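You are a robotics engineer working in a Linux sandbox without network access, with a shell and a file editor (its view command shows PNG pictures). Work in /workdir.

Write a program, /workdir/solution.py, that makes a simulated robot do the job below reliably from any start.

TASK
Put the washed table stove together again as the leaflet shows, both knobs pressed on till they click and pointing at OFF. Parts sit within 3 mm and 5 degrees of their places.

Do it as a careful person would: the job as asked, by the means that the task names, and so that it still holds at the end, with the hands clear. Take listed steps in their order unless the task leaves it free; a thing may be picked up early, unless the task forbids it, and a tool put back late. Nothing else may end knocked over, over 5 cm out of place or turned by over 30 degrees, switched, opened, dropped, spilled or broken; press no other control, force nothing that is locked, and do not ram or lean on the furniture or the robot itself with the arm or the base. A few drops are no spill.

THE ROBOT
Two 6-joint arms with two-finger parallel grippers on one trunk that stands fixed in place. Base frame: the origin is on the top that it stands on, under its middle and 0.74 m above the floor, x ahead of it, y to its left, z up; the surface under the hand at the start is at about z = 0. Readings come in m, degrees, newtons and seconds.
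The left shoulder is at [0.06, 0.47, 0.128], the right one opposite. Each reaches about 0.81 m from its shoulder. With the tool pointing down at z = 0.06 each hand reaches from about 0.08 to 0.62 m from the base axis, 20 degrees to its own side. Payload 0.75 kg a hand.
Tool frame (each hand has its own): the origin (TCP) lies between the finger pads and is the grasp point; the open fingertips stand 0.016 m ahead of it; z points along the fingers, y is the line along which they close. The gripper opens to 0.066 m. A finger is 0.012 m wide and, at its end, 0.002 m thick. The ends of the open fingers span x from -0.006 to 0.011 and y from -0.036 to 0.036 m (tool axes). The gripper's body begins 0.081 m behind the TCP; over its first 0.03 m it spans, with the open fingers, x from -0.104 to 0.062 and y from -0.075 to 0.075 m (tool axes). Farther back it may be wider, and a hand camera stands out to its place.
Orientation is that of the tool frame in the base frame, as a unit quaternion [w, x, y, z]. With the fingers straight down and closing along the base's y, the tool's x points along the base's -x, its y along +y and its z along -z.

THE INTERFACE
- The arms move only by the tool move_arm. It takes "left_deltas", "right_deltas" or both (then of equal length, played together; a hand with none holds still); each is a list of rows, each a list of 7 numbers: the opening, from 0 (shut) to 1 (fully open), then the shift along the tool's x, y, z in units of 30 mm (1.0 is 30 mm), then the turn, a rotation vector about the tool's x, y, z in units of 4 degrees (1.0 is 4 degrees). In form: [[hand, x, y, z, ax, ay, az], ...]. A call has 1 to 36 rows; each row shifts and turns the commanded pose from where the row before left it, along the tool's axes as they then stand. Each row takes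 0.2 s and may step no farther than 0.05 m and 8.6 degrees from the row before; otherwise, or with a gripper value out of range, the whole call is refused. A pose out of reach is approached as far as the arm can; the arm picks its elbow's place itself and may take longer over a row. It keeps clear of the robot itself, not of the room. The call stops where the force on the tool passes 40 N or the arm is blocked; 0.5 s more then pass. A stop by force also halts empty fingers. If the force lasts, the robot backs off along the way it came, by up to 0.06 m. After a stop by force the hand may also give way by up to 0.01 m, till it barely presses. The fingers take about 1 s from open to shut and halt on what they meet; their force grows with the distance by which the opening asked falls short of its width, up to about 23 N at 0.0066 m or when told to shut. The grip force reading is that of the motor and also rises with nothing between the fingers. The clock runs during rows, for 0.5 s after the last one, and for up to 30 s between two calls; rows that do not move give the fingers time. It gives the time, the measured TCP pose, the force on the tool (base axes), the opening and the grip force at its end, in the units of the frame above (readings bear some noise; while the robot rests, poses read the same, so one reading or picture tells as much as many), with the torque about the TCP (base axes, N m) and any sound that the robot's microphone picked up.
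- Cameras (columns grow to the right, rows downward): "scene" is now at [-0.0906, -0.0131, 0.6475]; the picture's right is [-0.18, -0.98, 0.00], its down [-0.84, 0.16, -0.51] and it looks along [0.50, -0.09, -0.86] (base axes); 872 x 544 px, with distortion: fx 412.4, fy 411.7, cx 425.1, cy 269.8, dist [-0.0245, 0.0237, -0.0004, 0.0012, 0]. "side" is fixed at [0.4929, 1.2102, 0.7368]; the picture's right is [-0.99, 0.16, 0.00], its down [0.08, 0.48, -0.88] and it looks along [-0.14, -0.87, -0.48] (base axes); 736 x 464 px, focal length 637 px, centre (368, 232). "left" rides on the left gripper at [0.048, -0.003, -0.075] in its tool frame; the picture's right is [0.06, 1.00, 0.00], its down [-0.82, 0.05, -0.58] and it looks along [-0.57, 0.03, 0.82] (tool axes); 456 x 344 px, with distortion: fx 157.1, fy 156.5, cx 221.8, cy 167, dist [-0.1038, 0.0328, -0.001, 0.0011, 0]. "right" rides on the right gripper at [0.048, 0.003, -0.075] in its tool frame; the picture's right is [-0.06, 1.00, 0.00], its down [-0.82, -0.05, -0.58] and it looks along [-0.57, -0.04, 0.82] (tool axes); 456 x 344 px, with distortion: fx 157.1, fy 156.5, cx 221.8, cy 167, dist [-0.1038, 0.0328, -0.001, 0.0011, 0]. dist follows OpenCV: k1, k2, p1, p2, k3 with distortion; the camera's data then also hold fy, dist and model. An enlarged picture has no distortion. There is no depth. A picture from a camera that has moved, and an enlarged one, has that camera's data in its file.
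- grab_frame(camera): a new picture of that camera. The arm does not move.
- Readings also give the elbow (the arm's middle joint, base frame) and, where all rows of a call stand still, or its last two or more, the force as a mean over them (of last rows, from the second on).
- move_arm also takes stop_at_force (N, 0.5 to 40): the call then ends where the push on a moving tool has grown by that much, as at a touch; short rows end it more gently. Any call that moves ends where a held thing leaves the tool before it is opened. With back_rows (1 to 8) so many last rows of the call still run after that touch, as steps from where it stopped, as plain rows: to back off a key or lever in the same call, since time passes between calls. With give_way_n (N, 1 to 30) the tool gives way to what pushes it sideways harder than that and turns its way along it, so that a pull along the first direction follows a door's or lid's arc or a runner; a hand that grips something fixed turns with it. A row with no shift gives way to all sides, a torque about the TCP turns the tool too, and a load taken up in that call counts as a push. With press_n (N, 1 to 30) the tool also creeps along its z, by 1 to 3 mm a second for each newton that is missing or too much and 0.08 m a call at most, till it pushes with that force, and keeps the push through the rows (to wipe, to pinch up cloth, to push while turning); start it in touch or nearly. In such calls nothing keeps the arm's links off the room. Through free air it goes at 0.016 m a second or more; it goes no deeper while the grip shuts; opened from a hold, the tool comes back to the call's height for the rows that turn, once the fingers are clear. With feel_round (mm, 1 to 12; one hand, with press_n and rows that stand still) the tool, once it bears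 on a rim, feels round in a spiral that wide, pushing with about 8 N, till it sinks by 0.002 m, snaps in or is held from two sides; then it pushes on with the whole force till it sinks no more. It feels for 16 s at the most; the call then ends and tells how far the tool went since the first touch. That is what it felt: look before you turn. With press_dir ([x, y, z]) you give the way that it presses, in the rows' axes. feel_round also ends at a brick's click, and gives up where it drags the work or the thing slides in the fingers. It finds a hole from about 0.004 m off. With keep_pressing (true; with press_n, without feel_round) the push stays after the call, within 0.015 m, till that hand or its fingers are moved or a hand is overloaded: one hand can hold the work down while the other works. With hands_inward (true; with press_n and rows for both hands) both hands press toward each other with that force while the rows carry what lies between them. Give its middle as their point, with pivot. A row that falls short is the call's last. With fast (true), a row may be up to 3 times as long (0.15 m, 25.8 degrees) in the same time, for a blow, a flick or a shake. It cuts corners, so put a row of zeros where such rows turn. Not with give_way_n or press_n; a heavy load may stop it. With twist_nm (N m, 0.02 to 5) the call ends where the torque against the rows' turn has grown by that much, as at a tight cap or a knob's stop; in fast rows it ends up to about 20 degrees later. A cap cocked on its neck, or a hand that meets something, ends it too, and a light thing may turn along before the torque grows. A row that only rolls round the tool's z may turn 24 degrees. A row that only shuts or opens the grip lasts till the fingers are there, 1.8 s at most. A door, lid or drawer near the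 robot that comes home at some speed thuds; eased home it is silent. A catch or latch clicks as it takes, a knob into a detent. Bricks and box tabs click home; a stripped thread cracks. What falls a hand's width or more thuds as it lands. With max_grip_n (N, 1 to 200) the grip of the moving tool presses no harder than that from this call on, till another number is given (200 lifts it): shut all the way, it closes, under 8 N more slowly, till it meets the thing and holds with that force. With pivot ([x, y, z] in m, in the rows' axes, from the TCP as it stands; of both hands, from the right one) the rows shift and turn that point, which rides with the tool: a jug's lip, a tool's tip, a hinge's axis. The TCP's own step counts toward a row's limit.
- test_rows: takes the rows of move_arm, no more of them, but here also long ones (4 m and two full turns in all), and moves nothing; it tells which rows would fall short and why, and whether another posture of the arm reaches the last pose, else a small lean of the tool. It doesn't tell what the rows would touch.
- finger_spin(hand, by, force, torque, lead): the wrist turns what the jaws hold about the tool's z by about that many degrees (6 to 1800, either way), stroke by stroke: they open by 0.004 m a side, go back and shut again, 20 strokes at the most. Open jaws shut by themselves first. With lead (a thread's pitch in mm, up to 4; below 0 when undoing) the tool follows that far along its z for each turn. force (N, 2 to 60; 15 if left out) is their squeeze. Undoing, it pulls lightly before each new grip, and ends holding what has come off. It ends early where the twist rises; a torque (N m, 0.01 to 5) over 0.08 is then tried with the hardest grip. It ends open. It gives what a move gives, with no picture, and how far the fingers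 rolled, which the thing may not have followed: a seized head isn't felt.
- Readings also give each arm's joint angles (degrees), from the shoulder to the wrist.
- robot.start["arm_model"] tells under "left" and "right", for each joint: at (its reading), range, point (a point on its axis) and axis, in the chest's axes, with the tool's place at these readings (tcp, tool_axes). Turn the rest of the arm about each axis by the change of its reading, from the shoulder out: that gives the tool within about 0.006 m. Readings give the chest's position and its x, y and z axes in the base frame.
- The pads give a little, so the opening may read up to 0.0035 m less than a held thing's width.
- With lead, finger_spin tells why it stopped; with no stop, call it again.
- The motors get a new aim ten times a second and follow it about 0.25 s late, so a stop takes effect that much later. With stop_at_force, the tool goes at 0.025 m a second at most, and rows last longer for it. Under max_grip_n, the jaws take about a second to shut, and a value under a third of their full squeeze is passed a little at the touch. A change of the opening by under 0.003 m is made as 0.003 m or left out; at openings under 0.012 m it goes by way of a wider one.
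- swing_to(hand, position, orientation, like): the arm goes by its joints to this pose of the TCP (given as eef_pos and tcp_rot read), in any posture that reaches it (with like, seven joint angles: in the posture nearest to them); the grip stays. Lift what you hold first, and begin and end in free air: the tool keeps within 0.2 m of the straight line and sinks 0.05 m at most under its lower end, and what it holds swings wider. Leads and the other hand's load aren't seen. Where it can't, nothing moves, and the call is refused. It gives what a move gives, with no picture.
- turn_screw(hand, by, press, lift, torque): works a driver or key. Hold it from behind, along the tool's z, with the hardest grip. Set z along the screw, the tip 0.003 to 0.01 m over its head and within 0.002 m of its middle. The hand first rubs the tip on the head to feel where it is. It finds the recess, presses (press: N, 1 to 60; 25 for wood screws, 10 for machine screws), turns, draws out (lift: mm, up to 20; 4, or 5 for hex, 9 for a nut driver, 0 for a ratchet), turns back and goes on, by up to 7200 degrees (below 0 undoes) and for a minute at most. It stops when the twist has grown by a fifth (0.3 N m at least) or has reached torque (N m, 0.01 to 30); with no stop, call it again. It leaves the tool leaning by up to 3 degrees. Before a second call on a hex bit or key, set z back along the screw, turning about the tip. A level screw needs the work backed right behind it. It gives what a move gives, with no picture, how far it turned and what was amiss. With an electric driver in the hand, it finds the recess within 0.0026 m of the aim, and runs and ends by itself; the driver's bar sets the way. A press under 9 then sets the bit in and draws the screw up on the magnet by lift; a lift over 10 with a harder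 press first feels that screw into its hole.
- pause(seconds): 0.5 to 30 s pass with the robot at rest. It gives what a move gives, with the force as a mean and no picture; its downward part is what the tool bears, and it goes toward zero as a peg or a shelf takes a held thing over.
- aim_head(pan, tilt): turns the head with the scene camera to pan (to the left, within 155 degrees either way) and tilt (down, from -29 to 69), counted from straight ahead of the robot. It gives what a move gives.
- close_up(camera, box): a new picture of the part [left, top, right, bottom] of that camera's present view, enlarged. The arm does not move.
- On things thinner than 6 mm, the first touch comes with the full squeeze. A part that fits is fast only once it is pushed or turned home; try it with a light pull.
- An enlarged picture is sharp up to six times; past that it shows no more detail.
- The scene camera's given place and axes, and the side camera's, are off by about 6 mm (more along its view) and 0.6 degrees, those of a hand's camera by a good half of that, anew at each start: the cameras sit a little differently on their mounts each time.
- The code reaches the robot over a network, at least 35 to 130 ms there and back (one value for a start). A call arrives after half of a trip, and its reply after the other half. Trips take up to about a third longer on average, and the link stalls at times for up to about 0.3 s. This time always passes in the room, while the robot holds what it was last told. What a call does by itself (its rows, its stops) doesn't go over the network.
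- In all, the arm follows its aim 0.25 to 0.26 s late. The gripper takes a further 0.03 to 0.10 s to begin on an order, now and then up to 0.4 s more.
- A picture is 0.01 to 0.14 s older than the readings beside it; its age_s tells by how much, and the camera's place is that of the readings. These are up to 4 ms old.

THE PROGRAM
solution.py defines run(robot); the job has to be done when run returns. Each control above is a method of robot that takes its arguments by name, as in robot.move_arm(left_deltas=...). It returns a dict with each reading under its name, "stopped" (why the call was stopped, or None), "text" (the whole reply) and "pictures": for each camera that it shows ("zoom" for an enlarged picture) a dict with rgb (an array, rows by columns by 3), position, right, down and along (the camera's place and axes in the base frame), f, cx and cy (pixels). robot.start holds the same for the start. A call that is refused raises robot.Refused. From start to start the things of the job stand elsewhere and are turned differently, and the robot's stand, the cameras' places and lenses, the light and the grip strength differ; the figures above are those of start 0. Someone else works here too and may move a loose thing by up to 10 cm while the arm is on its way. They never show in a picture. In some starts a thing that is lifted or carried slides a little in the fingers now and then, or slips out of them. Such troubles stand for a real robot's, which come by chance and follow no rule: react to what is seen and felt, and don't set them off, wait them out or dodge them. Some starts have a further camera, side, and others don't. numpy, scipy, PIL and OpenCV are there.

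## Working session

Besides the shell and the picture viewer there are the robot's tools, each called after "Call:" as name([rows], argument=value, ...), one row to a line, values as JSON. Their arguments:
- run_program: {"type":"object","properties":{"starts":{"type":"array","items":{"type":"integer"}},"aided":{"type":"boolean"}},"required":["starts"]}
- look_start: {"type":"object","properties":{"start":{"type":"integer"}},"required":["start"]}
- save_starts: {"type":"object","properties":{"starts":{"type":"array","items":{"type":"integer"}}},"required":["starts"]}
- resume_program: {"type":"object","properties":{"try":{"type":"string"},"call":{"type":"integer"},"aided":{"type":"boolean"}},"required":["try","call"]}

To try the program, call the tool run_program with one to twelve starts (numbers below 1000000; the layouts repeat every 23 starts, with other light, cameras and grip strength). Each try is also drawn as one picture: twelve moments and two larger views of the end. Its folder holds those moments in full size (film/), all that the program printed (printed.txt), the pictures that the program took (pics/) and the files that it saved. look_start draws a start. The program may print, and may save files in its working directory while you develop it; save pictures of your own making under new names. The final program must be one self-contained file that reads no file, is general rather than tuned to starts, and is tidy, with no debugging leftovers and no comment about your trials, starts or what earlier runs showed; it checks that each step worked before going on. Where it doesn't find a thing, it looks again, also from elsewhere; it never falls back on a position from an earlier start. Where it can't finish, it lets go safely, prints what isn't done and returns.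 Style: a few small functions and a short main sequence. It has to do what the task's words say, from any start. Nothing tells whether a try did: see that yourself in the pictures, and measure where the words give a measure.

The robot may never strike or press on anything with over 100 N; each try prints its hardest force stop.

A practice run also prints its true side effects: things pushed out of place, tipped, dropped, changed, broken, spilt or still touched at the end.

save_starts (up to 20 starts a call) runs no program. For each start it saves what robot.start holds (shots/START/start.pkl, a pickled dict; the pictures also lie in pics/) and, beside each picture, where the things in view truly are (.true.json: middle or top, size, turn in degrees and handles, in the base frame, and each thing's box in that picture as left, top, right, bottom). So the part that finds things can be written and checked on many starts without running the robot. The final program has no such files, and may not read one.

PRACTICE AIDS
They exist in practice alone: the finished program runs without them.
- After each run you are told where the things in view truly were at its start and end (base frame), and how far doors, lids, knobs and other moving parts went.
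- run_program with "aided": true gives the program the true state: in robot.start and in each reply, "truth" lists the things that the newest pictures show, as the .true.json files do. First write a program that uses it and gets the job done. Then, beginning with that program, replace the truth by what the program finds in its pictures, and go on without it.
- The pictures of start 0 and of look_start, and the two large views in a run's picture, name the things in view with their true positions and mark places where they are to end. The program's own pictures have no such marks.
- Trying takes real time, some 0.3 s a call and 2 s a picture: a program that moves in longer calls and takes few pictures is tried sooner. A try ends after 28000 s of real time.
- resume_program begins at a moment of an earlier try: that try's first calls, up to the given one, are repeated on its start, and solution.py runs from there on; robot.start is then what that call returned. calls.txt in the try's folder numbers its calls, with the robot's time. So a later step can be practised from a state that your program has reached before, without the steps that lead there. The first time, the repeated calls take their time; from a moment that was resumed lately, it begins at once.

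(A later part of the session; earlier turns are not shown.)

View /workdir/v/a.png

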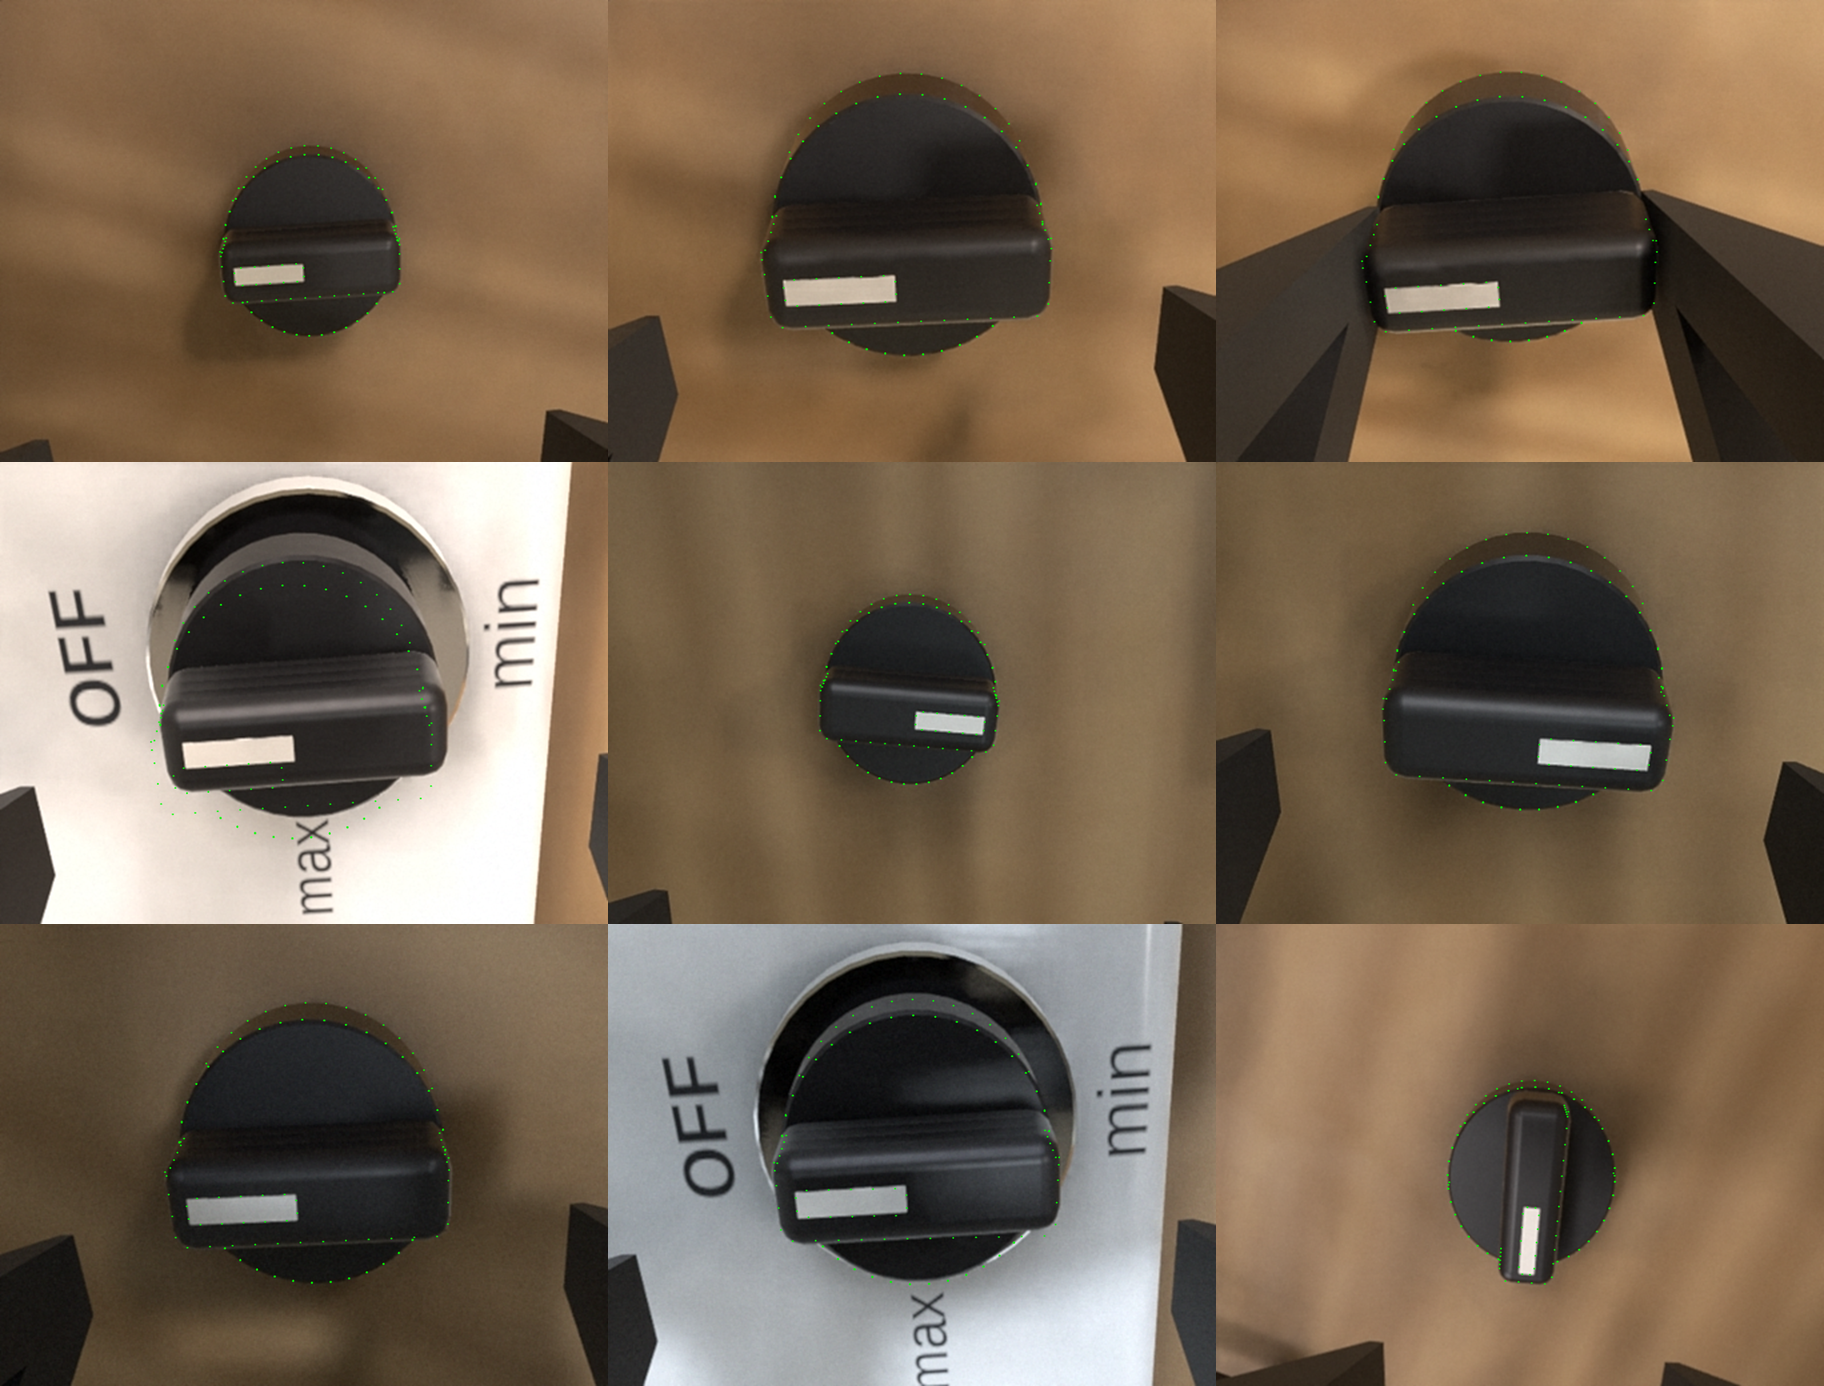

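View /workdir/v/b.png

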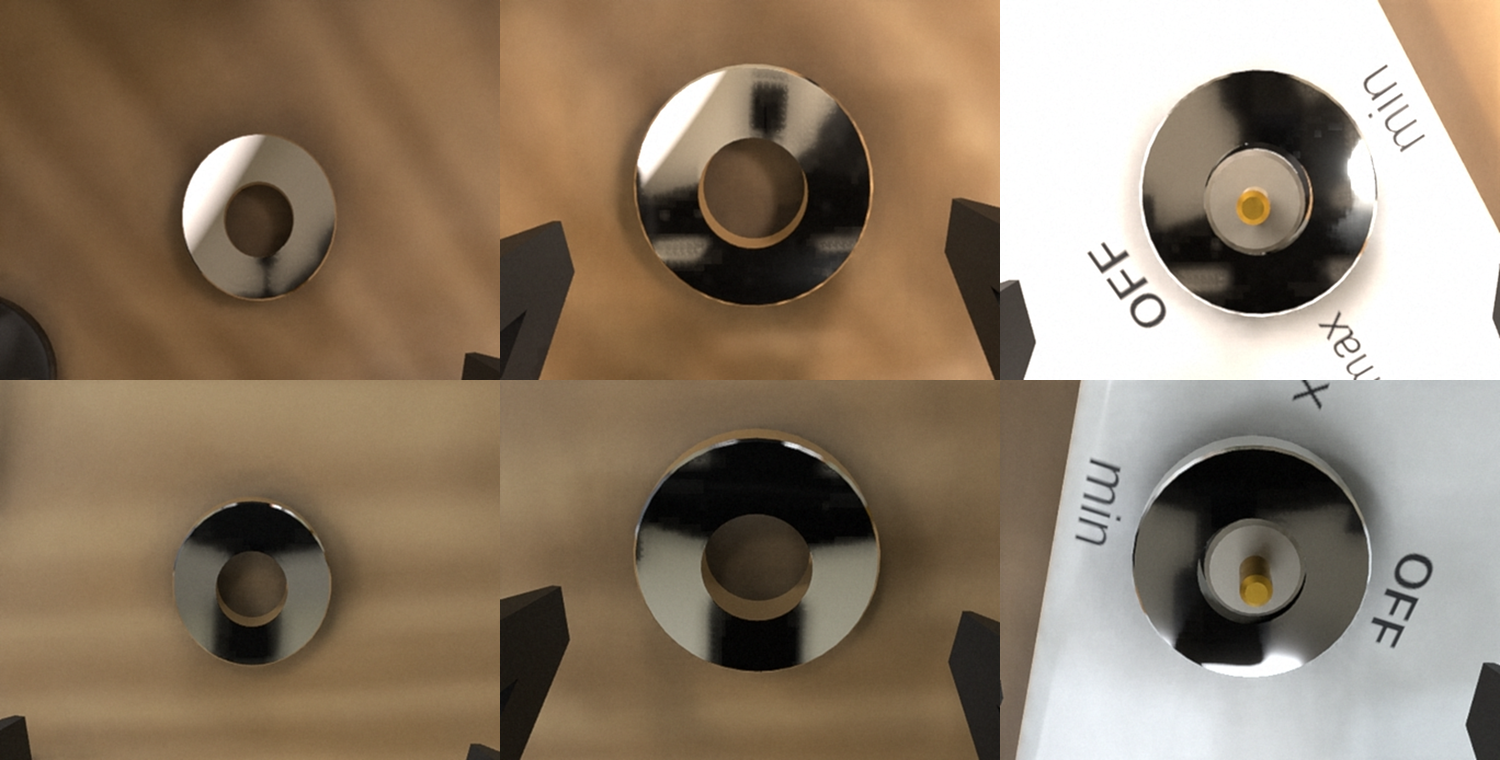

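```bash
cd /workdir; ls; wc -l src/*; cat build.sh; cat src/10_geometry.py src/20_shapes.py src/25_things.py
```

```text
V.pkl
V2.pkl
__pycache__
a1.py
a10.py
a11.py
a12.py
a13.py
a14.py
a15.py
a16.py
a17.py
a18.py
a19.py
a2.py
a20.py
a21.py
a22.py
a23.py
a3.py
a4.py
a5.py
a6.py
a7.py
a8.py
a9.py
ba.py
ba2.py
ba3.py
build.sh
dev.py
heads.pkl
kin.py
lib.py
m.py
pics
rec.py
runs
shots
solution.py
src
start0
t1.py
t2.py
t3.py
t4.py
t5.py
t6.py
trace.py
v
vis0.py
   84 src/10_geometry.py
  114 src/20_shapes.py
  110 src/25_things.py
  152 src/30_view.py
  168 src/40_arm.py
  121 src/50_bench.py
   60 src/60_plan.py
  117 src/70_skills.py
  112 src/80_survey.py
 1038 total
#!/bin/bash
# build.sh [test main]  -> solution.py
cd /workdir; cat src/[0-9]*.py "$@" > solution.py; python3 -m py_compile solution.py
"""Put the washed table stove together in the order of its leaflet.

The head camera finds the stove and the parts by their outlines. Each hand learns its true pose
from the stove's sockets, then measures every part before the grasp, in the fingers and on its seat.
Lengths are in metres, angles in degrees; poses are 4 x 4 matrices.
"""
import functools
import itertools
from dataclasses import dataclass

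import cv2
import numpy as np
from numpy.linalg import inv, norm
from scipy.ndimage import binary_opening, label
from scipy.optimize import least_squares
from scipy.spatial import ConvexHull, KDTree
from scipy.spatial.transform import Rotation

MM = 0.001
UP = np.array([0.0, 0.0, 1.0])


class Trouble(Exception):
    """A step did not work out; it may be tried again."""


# ---------------------------------------------------------------- poses

def shift(x=0.0, y=0.0, z=0.0):
    pose = np.eye(4)
    pose[:3, 3] = x, y, z
    return pose


def turn(axis, angle):
    i, j = {"x": (1, 2), "y": (2, 0), "z": (0, 1)}[axis]
    c, s = np.cos(np.radians(angle)), np.sin(np.radians(angle))
    pose = np.eye(4)
    pose[i, i], pose[i, j], pose[j, i], pose[j, j] = c, -s, s, c
    return pose


def twist(vector):
    """The pose(s) of six numbers: a shift in millimetres and a rotation vector in degrees."""
    vector = np.asarray(vector, float)
    pose = np.zeros(vector.shape[:-1] + (4, 4))
    pose[..., :3, :3] = Rotation.from_rotvec(vector[..., 3:], degrees=True).as_matrix()
    pose[..., :3, 3], pose[..., 3, 3] = vector[..., :3] * MM, 1
    return pose


def untwist(pose):
    angles = Rotation.from_matrix(pose[..., :3, :3]).as_rotvec(degrees=True)
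    return np.concatenate([pose[..., :3, 3] / MM, angles], -1)


def carry(pose, points):
    return points @ np.swapaxes(pose[..., :3, :3], -1, -2) + pose[..., None, :3, 3]


def unit(vectors):
    return vectors / (norm(vectors, axis=-1, keepdims=True) + 1e-12)


def heading(pose):
    return np.degrees(np.arctan2(pose[1, 0], pose[0, 0]))


def tilt(pose):
    return np.degrees(np.arccos(np.clip(pose[2, 2], -1, 1)))


def level(pose, z):
    return shift(pose[0, 3], pose[1, 3], z) @ turn("z", heading(pose))


def wrap(angle, period=360):
    return (angle + period / 2) % period - period / 2


def grid(*axes):
    return np.stack(np.meshgrid(*axes, indexing="ij"), -1).reshape(-1, len(axes))


# ---------------------------------------------------------------- shapes

DARK, ANY, BRIGHT = 1, 0, -1


def edge_rows(points, along, face_a, face_b, radius, tone):
    """Samples of an edge between two faces that is rounded by radius, one row each."""
    vectors = np.broadcast_arrays(points, along, face_a, face_b)
    return np.column_stack([*vectors, np.tile([radius, tone], (len(points), 1))])


def straight_edges(centre, half, radius, tone, axes):
    rows, eye = [], np.eye(3)
    for k, a, b in itertools.product(axes, (-1, 1), (-1, 1)):
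        count = int(np.ceil(2 * half[k] / (3 * MM)))
        steps = (np.arange(count) + 0.5) / max(count, 1) * 2 - 1
        face_a, face_b = a * eye[k - 1], b * eye[k - 2]
        points = centre + (face_a + face_b) * (half - radius) + np.outer(steps, eye[k] * half)
        rows.append(edge_rows(points, eye[k], face_a, face_b, radius, tone))
    return np.vstack(rows)


def block(centre, size, tone=ANY, radius=0.0):
    """A box with rounded edges (in millimetres): its edges and its distance function."""
    centre, half, radius = np.multiply(centre, MM), np.multiply(size, MM / 2), radius * MM

    def distance(points):
        out = np.abs(points - centre) - half + radius
        return norm(np.maximum(out, 0), axis=-1) + np.minimum(out.max(-1), 0) - radius

    return straight_edges(centre, half, radius, tone, [k for k in range(3) if size[k] > 2]), distance


def hull(corners, tone=ANY):
    """The convex body with these corners (in millimetres)."""
    solid, rows = ConvexHull(np.multiply(corners, MM)), []
    normals, limits = solid.equations[:, :3], solid.equations[:, 3]
    for (face, corner), other in np.ndenumerate(solid.neighbors):
        if face < other and normals[face] @ normals[other] < 0.999:
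            a, b = solid.points[np.delete(solid.simplices[face], corner)]
            points = np.linspace(a, b, int(norm(b - a) / (2 * MM)) + 3)[1:-1]
            rows.append(edge_rows(points, unit(b - a), normals[face], normals[other], 0, tone))
    return np.vstack(rows), lambda points: (points @ normals.T + limits).max(-1)


def lathe(section, at=(0, 0, 0), tone=ANY, radius=0.0):
    """A turned body with a convex section of (r, z) corners, anticlockwise, in millimetres."""
    section, at, radius = np.multiply(section, MM), np.multiply(at, MM), radius * MM
    sides = np.roll(section, -1, 0) - section
    normals = unit(sides[:, ::-1] * [1, -1])
    rows = []
    for corner, side, a, b in zip(section, sides, np.roll(normals, 1, 0), normals):
        if corner[0] > 0:
            core = corner - radius * (a + b) / (1 + a @ b)
            angles = np.linspace(0, 2 * np.pi, int(20 + corner[0] / MM * 1.2), endpoint=False)
            out = np.column_stack([np.cos(angles), np.sin(angles), 0 * angles])
            rows.append(edge_rows(at + out * core[0] + UP * core[1], np.cross(UP, out),
                                  out * a[0] + UP * a[1], out * b[0] + UP * b[1], radius, tone))
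        if b[0] > 0.999 and side[1] > 5 * MM:
            half = np.array([corner[0], corner[0], side[1] / 2 - radius])
            rows.append(straight_edges(at + UP * (corner[1] + side[1] / 2), half, corner[0], tone, [2]))
    walls = (section[:, 0] > 0) | (sides[:, 0] != 0)
    normals, limits = normals[walls], (normals * section).sum(1)[walls]

    def distance(points):
        local = points - at
        flat = np.stack([np.hypot(local[..., 0], local[..., 1]), local[..., 2]], -1)
        return (flat @ normals.T - limits).max(-1) + 0.3 * radius

    return np.vstack(rows), distance


def tube(inner, outer, low, high, at=(0, 0, 0), tone=ANY, radius=0.0):
    return lathe([(inner, low), (outer, low), (outer, high), (inner, high)], at, tone, radius)


class Shape:
    """A rigid thing made of pieces; its origin is the middle of its foot."""

    def __init__(self, *pieces):
        self.edges = np.vstack([edges for edges, _ in pieces])
        self.solids = [distance for _, distance in pieces]
        self.reach = (norm(self.edges[:, :2], axis=1) + self.edges[:, 12]).max()
        self.low = (self.edges[:, :3] - self.edges[:, 12:13]).min(0)
        self.high = (self.edges[:, :3] + self.edges[:, 12:13]).max(0)

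    def distance(self, points, far):
        """How far the points are from it; far stands for any greater distance."""
        near = ((points > self.low - far) & (points < self.high + far)).all(-1)
        distances = np.full(near.shape, far)
        if near.any():
            distances[near] = np.min([solid(points[near]) for solid in self.solids], axis=0)
        return np.minimum(distances, far)

    def hides(self, points, eye, margin=-0.25 * MM):
        """Which of the points it hides from the eye."""
        steps = np.r_[0.7, 1.5:12:1.5, 12:min(norm(eye - points, axis=1).max(initial=0) / MM, 300):2.5] * MM
        rays = points[:, None] + steps[:, None] * unit(eye - points)[:, None]
        return (self.distance(rays, 2 * MM)[:, 3 * (margin > 0):] < margin).any(1)

    def outline(self, eye):
        """The edges seen from the eye: points, directions along and out of them, and tones."""
        core, along, a, b, radius, tone = np.split(self.edges, [3, 6, 9, 12, 13], axis=1)
        sight = eye - core
        front_a, front_b = (a * sight).sum(1) > 0, (b * sight).sum(1) > 0
        out = unit(np.cross(along, sight))
        out *= np.where((out * (a + b)).sum(1, keepdims=True) > 0, 1, -1)
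        crease = front_a & front_b & (radius[:, 0] == 0) & (tone[:, 0] == ANY)
        seen = np.flatnonzero((front_a != front_b) | crease)
        points = core + out * radius
        seen = seen[~self.hides(points[seen], eye)]
        return points[seen], along[seen], out[seen], tone[seen, 0]


TOP = 60
BURNERS = [(-93, 43, TOP), (93, 43, TOP)]
SPINDLES = [(-93, -85, TOP), (93, -85, TOP)]
LEGS = list(itertools.product((-66, 66), repeat=2))
FINGER = [[(16, -1.85, 8.15, 0.2, 2.3), (-34, -19.5, 18.5, 5.2, 22.4)],
          [(-30, -17, 17, 5, 21), (-45, -23, 24, 6.5, 30), (-81, -34, 24, 10, 42)]]


@functools.cache
def fingers(width):
    """The two fingers in the tool's axes, from sections of (z, x from, x to, y from, y to)."""
    return Shape(*[hull([(x, side * (width / MM / 2 + y), z) for z, *spans in sections
                         for x in spans[:2] for y in spans[2:]], DARK)
                   for side in (-1, 1) for sections in FINGER])


def stove_shape():
    pieces = []
    for (x, y, z), stub, spindle in zip(BURNERS, (21, 15), SPINDLES):
        pieces += [tube(5, 8.8, 0, 4.5, (x + dx, y + dy, z), DARK) for dx, dy in LEGS]
        pieces += [tube(0, 24.8, 0, 4.8, (x, y, z), DARK, 1.5), tube(0, stub, 4.8, 18.1, (x, y, z), DARK, 2.5),
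                   tube(0, stub - 4, 18.1, 18.2, (x, y, z), DARK),
                   tube(0, 10, 0, 9, spindle, DARK, 2), tube(0, 3, 9, 20.3, spindle, ANY, 1.5)]
    return Shape(*pieces)


def stand_shape():
    pieces = [tube(0, 3.8, 0, 16, (x, y, 0), DARK, 1) for x, y in LEGS]
    for axis, side in itertools.product((1, -1), repeat=2):
        for out, z, size in ((66, 19.6, (6.8, 139, 7.6)), (66, 32, (6.8, 6.8, 18)), (46, 44.3, (47, 6.8, 6.8))):
            pieces.append(block((*(side * out, 0)[::axis], z), (*size[:2][::axis], size[2]), DARK, 1))
    return Shape(*pieces)


def crown_shape(r):
    boss = [(0, 17.3), (r - 7.7, 17.3), (r - 7.7, 21), (r - 8.7, 22), (0, 22)]
    return Shape(tube(0, r - 2.6, 0, 8), tube(0, r, 8, 17.3), lathe(boss))


def cap_shape(r):
    return Shape(lathe([(0, 0), (r, 0), (r, 7.6), (r / 2, 9.4), (0, 10)], tone=DARK, radius=1))


STOVE = stove_shape()
BODY = Shape(block((0, 0, 34), (380, 260, 52), BRIGHT, 8))
LEAFLET = Shape(hull([(x, y, z) for x in (-210, 210) for y, z in ((-96, 0), (96, 0), (96, 265))]))
DISH = Shape(tube(25.2, 48.8, 0, 3), lathe([(48.8, 3), (48.8, 0.01), (49.5, 0), (56, 14), (52.5, 14)]))
BEZEL = Shape(lathe([(10.55, 0), (23, 0), (23, 8), (10.55, 8.5)]))
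KNOB = Shape(tube(0, 17.5, 0, 12.5, tone=DARK, radius=0.5), block((0, 0, 20), (11, 34.5, 15), DARK, 2.5),
             block((0, 9.2, 27.6), (3.2, 13.4, 0.3), BRIGHT))


# ---------------------------------------------------------------- parts and their grasps

@dataclass(eq=False)
class Grasp:
    """The tool's pose in a part's axes, the part's width there, and how much the planner dislikes it."""
    tool: np.ndarray
    width: float
    opening: float
    cost: float


def pinches(tips, width, spare, yaws=(0,), leans=(0, 15, 28, 38, -15, -28), at=(0, 0), roll=0):
    """Grasps with the fingertips at that height (in millimetres), leaning about the closing line."""
    grasps = []
    for yaw, lean in itertools.product(yaws, leans):
        z = tips + 4 * np.cos(np.radians(lean)) + 5 * abs(np.sin(np.radians(lean)))
        tool = (shift(*np.multiply((*at, z), MM)) @ turn("z", yaw) @ turn("x", roll)
                @ turn("y", 180 - lean) @ shift(x=-3.2 * MM, z=-12 * MM))
        grasps.append(Grasp(tool, width * MM, min((width + spare) * MM, OPEN), (lean / 25) ** 2))
    return grasps


@dataclass(eq=False)
class Kind:
    """A sort of part. It looks alike after so many turns; it slides by lead onto its seats, down to height."""
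    name: str
    shape: Shape
    turns: int
    grasps: list
    spots: list
    height: float
    lead: float

    def seats(self):
        return [shift(x * MM, y * MM, (z + self.height) * MM) for x, y, z in self.spots]


OPEN, ROUND = 0.066, 24
RIM = [grasp for side in (1, -1) for grasp in pinches(4.5, 3, 11, leans=(0,), at=(0, 52 * side), roll=-22 * side)]
KINDS = [
    Kind("drip dish", DISH, ROUND, RIM, BURNERS, 0, 18),
    Kind("large burner crown", crown_shape(28.5), ROUND, pinches(9, 56, 20), BURNERS[:1], 10, 9),
    Kind("small burner crown", crown_shape(21.5), ROUND, pinches(9, 42, 20), BURNERS[1:], 10, 9),
    Kind("large flame cap", cap_shape(30), ROUND, pinches(2, 60, 20), BURNERS[:1], 27, 6),
    Kind("small flame cap", cap_shape(23), ROUND, pinches(2, 46, 20), BURNERS[1:], 27, 6),
    Kind("pan stand", stand_shape(), 4, pinches(36, 7, 20, (0, 180), (0, 15, 28), (29, 0)), BURNERS, 0, 5),
    Kind("knob bezel", BEZEL, ROUND, pinches(2, 46, 20), SPINDLES, 0, 21),
    Kind("stove knob", KNOB, 1, pinches(14, 11, 20, (90, 270)) + pinches(14, 34.5, 20, (0, 180)), SPINDLES, 9, 12),
]


@dataclass(eq=False)
class Part:
    kind: Kind
    pose: np.ndarray
    seat: int = None
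```

```bash
cd /workdir; cat src/30_view.py src/40_arm.py
```

```text
# ---------------------------------------------------------------- pictures

def camera_pose(picture):
    pose = shift(*picture["position"])
    axes = np.column_stack([picture["right"], picture["down"], picture["along"]])
    pose[:3, :3] = Rotation.from_matrix(axes).as_matrix()
    return pose


def zoom_box(lens, points):
    """The part of a camera's whole picture that holds the points (given in its own axes)."""
    height, width = lens["rgb"].shape[:2]
    flat = np.clip(points[:, :2] / np.maximum(points[:, 2:], 0.02), -1.6, 1.6)
    r2 = (flat ** 2).sum(1, keepdims=True)
    k1, k2 = lens.get("dist", (0, 0))[:2]
    pixels = flat * (1 + k1 * r2 + k2 * r2 ** 2) * lens["f"] + [lens["cx"], lens["cy"]]
    size = np.array([width, height]) * np.clip((np.ptp(pixels, axis=0) / [width, height]).max(), 0.18, 0.9)
    corner = np.clip((pixels.min(0) + pixels.max(0) - size) / 2, 0, [width, height] - size)
    return [int(v) for v in (*corner, *(corner + size))]


class View:
    """An enlarged (so undistorted) picture, its camera's pose, and the things that block it."""

    def __init__(self, picture, pose, screens=()):
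        self.pose, self.screens = pose, list(screens)
        self.focal, self.centre = picture["f"], np.array([picture["cx"], picture["cy"]])
        self.size = np.array(picture["rgb"].shape[1::-1])
        self.colour = cv2.GaussianBlur(picture["rgb"].astype(np.float32), (0, 0), 0.8)
        self.shade = np.log(self.colour + 30)
        self.maps = {}

    def pixels(self, pose, points):
        local = carry(inv(self.pose) @ pose, points)
        return local[..., :2] / np.maximum(local[..., 2:], 0.01) * self.focal + self.centre

    def shows(self, pixels, margin=3):
        return ((pixels > margin) & (pixels < self.size - 1 - margin)).all(-1)

    def scale(self, pose):
        """Pixels to a millimetre at that place."""
        return self.focal * MM / norm(pose[:3, 3] - self.pose[:3, 3])

    @staticmethod
    def sample(image, pixels):
        return cv2.remap(image, pixels.astype(np.float32), None, cv2.INTER_LINEAR)

    def normals(self, pose, points, along, out):
        """Pixels of edge points, and the unit vectors across the edges that point outward."""
        pixels = self.pixels(pose, points)
        across = unit(self.pixels(pose, points + along * 0.1 * MM) - pixels)[..., ::-1] * [1, -1]
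        outward = self.pixels(pose, points + out * 0.1 * MM) - pixels
        return pixels, across * np.sign((across * outward).sum(-1, keepdims=True))

    def outline(self, shape, pose):
        """The shape's edges that lie open to this view."""
        eye = self.pose[None, :3, 3]
        edges = shape.outline(carry(inv(pose), eye)[0])
        seen = self.shows(self.pixels(pose, edges[0]))
        for screen, place in self.screens:
            points = carry(inv(place) @ pose, edges[0][seen])
            seen[seen] = ~screen.hides(points, carry(inv(place), eye)[0], 1.2 * MM)
        return [column[seen] for column in edges]

    def edge_map(self, blur):
        """Edge directions with and without their sign, evened out in strength and spread by blur."""
        blur = 2 ** (round(2 * np.log2(max(blur, 1))) / 2)
        if blur not in self.maps:
            shade = cv2.GaussianBlur(self.shade, (0, 0), 0.5 + blur / 5)
            gx, gy = (cv2.Sobel(shade, -1, *order) * (1 + blur / 5) / 8 for order in ((1, 0), (0, 1)))
            power = (gx * gx + gy * gy).mean(2) + 0.03 ** 2
            layers = [gx.mean(2) / np.sqrt(power), gy.mean(2) / np.sqrt(power),
                      (gx * gx - gy * gy).mean(2) / power, (2 * gx * gy).mean(2) / power]
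            self.maps[blur] = cv2.GaussianBlur(np.dstack(layers), (0, 0), blur)
        return self.maps[blur]

    def scores(self, edges, pose, guesses, blur, most=150):
        """How well the edges of a thing near pose match the picture at each guessed pose."""
        points, along, out, tone = (column[::len(edges[0]) // most + 1] for column in edges)
        nx, ny = self.normals(pose, points, along, out)[1].T
        weights = np.column_stack([nx * tone, ny * tone, (nx * nx - ny * ny) * (tone == ANY),
                                   2 * nx * ny * (tone == ANY)])
        found = self.sample(self.edge_map(blur), self.pixels(guesses, points))
        return np.einsum("hnk,nk->h", found, weights) / len(points)

    def nearest_edges(self, pixels, across, tone, window):
        """For each expected edge: how far across the picture shows it, and whether it does."""
        steps = np.arange(-window - 1.5, window + 1.6, 0.5)
        strip = self.sample(self.colour, pixels[:, None] + steps[:, None] * across[:, None])
        change = (strip[:, 4:] - strip[:, :-4]) / (strip.mean(1, keepdims=True) + 30)
        strength = np.where(tone[:, None] == ANY, norm(change, axis=2) / 3 ** 0.5, change.mean(2) * tone[:, None])
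        steps, before, at, after = steps[3:-3], strength[:, :-2], strength[:, 1:-1], strength[:, 2:]
        peaks = (at >= before) & (at > after) & (at > 0.04)
        peak = (peaks * np.sqrt(np.abs(at)) * np.exp(-0.5 * (steps / window) ** 2)).argmax(1)
        before, at, after, found = (v[np.arange(len(peak)), peak] for v in (before, at, after, peaks))
        return steps[peak] + 0.25 * (before - after) / np.minimum(before - 2 * at + after, -1e-6), found


@dataclass
class Match:
    pose: np.ndarray
    share: float
    count: int


def best(matches):
    return max(matches, key=lambda match: match.share)


def hunt(view, shape, pose, spread):
    """A coarse search round pose; spread is its doubt in the shape's own axes (see twist)."""
    edges = view.outline(shape, pose)
    if len(edges[0]) < 12:
        return pose
    random, kept, spread = np.random.default_rng(0), np.zeros((1, 6)), np.array(spread, float)
    doubt = max(*spread[:3], *np.radians(spread[3:]) * shape.reach / MM) * view.scale(pose)
    for stage, count in enumerate((1500, 500, 400, 300, 300)):
        trials = np.vstack([kept, kept[np.arange(count) % len(kept)]
                            + random.normal(size=(count, 6)) * spread * 0.55 ** stage])
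        scores = view.scores(edges, pose, pose @ twist(trials), min(doubt / 3, 6) * 0.7 ** stage)
        kept = trials[np.argsort(-scores)[:8]]
    return pose @ twist(kept[0])


def refine(view, shape, pose, spread, prior=None):
    """Lay the shape's outline onto the picture's edges, staying within spread of the prior pose."""
    prior, spread = pose if prior is None else prior, np.maximum(spread, 1e-3)
    vector, share, count = untwist(inv(prior) @ pose), 0.0, 0
    for step, window in enumerate((5, 4, 3, 2, 2, 2)):
        if step % 3 == 0:
            points, along, out, tone = view.outline(shape, pose)
        if len(points) < 12:
            break
        pixels, across = view.normals(pose, points, along, out)
        gaps, found = view.nearest_edges(pixels, across, tone, window)
        slopes = ((view.pixels(prior @ twist(vector + np.eye(6) * 0.01), points) - pixels) * across).sum(2).T / 0.01
        change = np.zeros(6)
        for _ in range(4):
            weights = found / (1 + ((gaps - slopes @ change) / (window / 4)) ** 2)
            change = np.linalg.solve(slopes.T * weights @ slopes + np.diag(spread ** -2),
                                     slopes.T @ (weights * gaps) - vector / spread ** 2)
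        vector = vector + change
        pose = prior @ twist(vector)
        count = int((found & (np.abs(gaps - slopes @ change) < 1)).sum())
        share = count / len(points)
    return Match(pose, share, count)


def fit(view, shape, pose, spread):
    return refine(view, shape, hunt(view, shape, pose, spread), spread, pose)


# ---------------------------------------------------------------- arms

UPPER_ARM, FOREARM, HAND = (0.06, 0.0, 0.3), 0.3, 0.1997
JOINT_LOW = np.array([-170, -95, 32, -100, 12, -170])
JOINT_HIGH = np.array([170, 66, 165, 100, 120, 170])


def balls(*axes, radius):
    centres = grid(*map(np.atleast_1d, axes))
    return np.column_stack([centres, np.full(len(centres), radius)]) * MM


UPPER_BALLS = balls(-60, 0, np.linspace(-240, 0, 9), radius=28)
FOREARM_BALLS = balls(0, 0, np.linspace(-300, 0, 10), radius=38)
HAND_BALLS = np.vstack([balls(np.linspace(-92, 50, 7), np.linspace(-63, 63, 6), [-93, -113], radius=16),
                        balls(-90, 0, -122, radius=38), balls(0, 0, [-140, -170, -200], radius=42)])


class Arm:
    """One arm: its kinematics as calibrated against the stove, its moves and its camera."""

    def __init__(self, robot, side):
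        self.robot, self.side = robot, side
        self.shoulder = np.array([0.06, 0.47 if side == "left" else -0.47, 0.128])
        self.lens = robot.start["pictures"][side]
        self.offsets, self.origin, self.sightings = np.zeros(6), np.eye(4), []
        self.bias, self.way, self.opening = np.zeros(6), np.zeros(6), OPEN
        self.load = self.hold = None
        self.read(robot.start)
        self.command = self.joints
        self.mount = inv(self.forward(self.joints)) @ camera_pose(self.lens)

    def links(self, q):
        """The frames of the elbow, the wrist and the tool."""
        elbow = shift(*self.shoulder) @ turn("z", q[0]) @ turn("y", q[1]) @ shift(*UPPER_ARM)
        wrist = elbow @ turn("y", q[2]) @ shift(z=FOREARM) @ turn("z", q[3])
        return elbow, wrist, wrist @ turn("y", q[4]) @ turn("z", q[5]) @ shift(z=HAND)

    def forward(self, q):
        return self.links(q)[2]

    def inverse(self, tool):
        wrist = tool[:3, 3] - HAND * tool[:3, 2] - self.shoulder
        upper, span = norm(UPPER_ARM), norm(wrist)
        bend = np.arccos(np.clip((span ** 2 - upper ** 2 - FOREARM ** 2) / (2 * upper * FOREARM), -1, 1))
        lift = np.arctan2(FOREARM * np.sin(bend), upper + FOREARM * np.cos(bend))
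        crank = np.arctan2(UPPER_ARM[0], UPPER_ARM[2])
        q = np.degrees([np.arctan2(wrist[1], wrist[0]),
                        np.arctan2(norm(wrist[:2]), wrist[2]) - lift - crank, bend + crank])
        m = (turn("z", q[0]) @ turn("y", q[1] + q[2])).T[:3, :3] @ tool[:3, :3]
        return np.r_[q, np.degrees([np.arctan2(m[1, 2], m[0, 2]), np.arccos(np.clip(m[2, 2], -1, 1)),
                                    np.arctan2(m[2, 1], -m[2, 0])])]

    def tool_at(self, q):
        return self.origin @ self.forward(q + self.offsets)

    def joints_for(self, tool):
        return self.inverse(inv(self.origin) @ tool) - self.offsets

    @property
    def tool(self):
        return self.tool_at(self.joints)

    def read(self, reply):
        tool = shift(*reply[self.side + "_eef_pos"])
        tool[:3, :3] = Rotation.from_quat(np.roll(reply[self.side + "_tcp_rot"], -1)).as_matrix()
        self.joints, self.width, self.reply = self.inverse(tool), reply[self.side + "_grip_width"], reply

    def rows(self, commands):
        poses = [self.forward(q) for q in (self.command, *commands)]
        steps = [untwist(inv(a) @ b) / [30, 30, 30, 4, 4, 4] for a, b in zip(poses, poses[1:])]
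        return [[self.opening / OPEN, *map(float, step)] for step in steps]

    def send(self, commands, **options):
        for first in range(0, len(commands), 36):
            batch = commands[first:first + 36]
            self.read(self.robot.move_arm(**{self.side + "_deltas": self.rows(batch)}, **options))
            self.command = batch[-1]
            behind = norm(self.forward(self.command)[:3, 3] - self.forward(self.joints)[:3, 3])
            if self.reply["stopped"] or behind > 0.06:
                self.command, self.way = self.joints, np.zeros(6)
                raise Trouble(f"the {self.side} arm was held up ({self.reply['stopped']})")

    def aim(self, q):
        """The command that brings the joints to q: it leads by their sag and, the way they go, their friction."""
        reach = norm(self.forward(q)[:2, 3] - self.shoulder[:2])
        sag = np.array([0, -1.8 * reach, -0.55, 0, 0.1, 0])
        return q + sag + self.bias + self.way * [0.1, 1.45 * reach, 0.22, 0.08, 0.17, 0.08]

    def follow(self, path, free=True):
        """Go along a path of joint angles; after a move through free air, learn what the aim lacked."""
        commands, last = [], self.joints
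        for q in path:
            before, self.way = self.way, np.where(np.abs(q - last) > 0.06, np.sign(q - last), self.way)
            if not commands and np.any(before != self.way):
                commands.append(self.aim(last))
            commands.append(self.aim(q))
            last = q
        self.send(commands + [commands[-1]] * 2)
        if free:
            self.bias = np.clip(self.bias + last - self.joints, -2.5, 2.5)

    def sweep(self, start, end):
        """Joint angles evenly spaced from start to end."""
        poses = np.array([self.forward(q) for q in np.linspace(start, end, 5)])
        moves = untwist(inv(poses[:-1]) @ poses[1:])
        count = 4 * max(norm(moves[:, :3], axis=1).max() / 32, norm(moves[:, 3:], axis=1).max() / 6.5)
        return list(np.linspace(start, end, int(count) + 2)[1:])

    def line(self, start, goal, step=10):
        """Joint angles that take the tool straight from the start pose to the goal, step millimetres apart."""
        move = untwist(inv(start) @ goal)
        count = int(max(norm(move[:3]) / step, norm(move[3:]) / 4)) + 1
        return [self.joints_for(start @ twist(move * k / count)) for k in range(1, count + 1)]

    def glide(self, goal, step=10, free=True):
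        path = self.line(self.tool, goal, step)
        if np.any(path < JOINT_LOW - 8) or np.any(path > JOINT_HIGH + 6):
            raise Trouble(f"the {self.side} arm cannot go there")
        self.follow(path, free)

    def settle(self, goal, within, tries=4):
        """Come down to the goal in shrinking steps until the tool is within so many millimetres of its vertical."""
        for height in np.linspace(1.2 * tries, 0, tries) * MM:
            self.glide(shift(z=height) @ goal)
            if height < 0.7 * tries * MM and norm((self.tool - goal)[:2, 3]) < within * MM:
                break

    def anchor(self):
        """Make the robot's command a known one again, in free air."""
        self.bias, self.way = np.zeros(6), np.zeros(6)
        self.command = self.aim(self.joints)
        tool = self.forward(self.command)
        quaternion = np.roll(Rotation.from_matrix(tool[:3, :3]).as_quat(), 1)
        self.read(self.robot.swing_to(hand=self.side, position=tool[:3, 3].tolist(), orientation=quaternion.tolist()))

    def grip(self, opening, **options):
        self.opening = float(np.clip(opening, 0, OPEN))
        self.send([self.command] * 3, **options)

    def look(self, points, screens=()):
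        """An enlarged picture of the points from the hand's camera."""
        box = zoom_box(self.lens, carry(inv(self.tool @ self.mount), points))
        picture = self.robot.close_up(camera=self.side, box=box)["pictures"]["zoom"]
        return View(picture, self.tool @ self.mount, [(fingers(self.width), self.tool), *screens])

    def find_fingers(self):
        """Learn how the camera sits on the hand from the outline of the open fingers."""
        view = self.look(carry(self.tool, grid([-0.02, 0.02], [-0.045, 0.045], [-0.02, 0.025])))
        view.screens = []
        match = fit(view, fingers(self.width), self.tool, (5, 4, 6, 0.4, 0.4, 0.4))
        if match.share < 0.4:
            raise Trouble(f"the {self.side} camera does not show its fingers")
        self.mount = inv(match.pose) @ view.pose

    def calibrate(self, camera):
        """Take in the camera's true pose and fit the joints' offsets and the place of the arm's base."""
        self.sightings.append((self.joints, camera @ inv(self.mount)))
        doubt = np.r_[1.5, 0.5, 0.7, 2.5, 1.5, 1.5, 8, 8, 1, 0.1, 0.1, 0.6]

        def misses(x):
            self.offsets, self.origin = x[:6], twist(x[6:])
            errors = untwist(np.array([inv(seen) @ self.tool_at(q) for q, seen in self.sightings]))
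            return np.r_[(errors / [0.4, 0.4, 0.4, 0.15, 0.15, 0.15]).ravel(), x / doubt]

        misses(least_squares(misses, np.zeros(12), x_scale=doubt, loss="soft_l1", f_scale=2).x)
```

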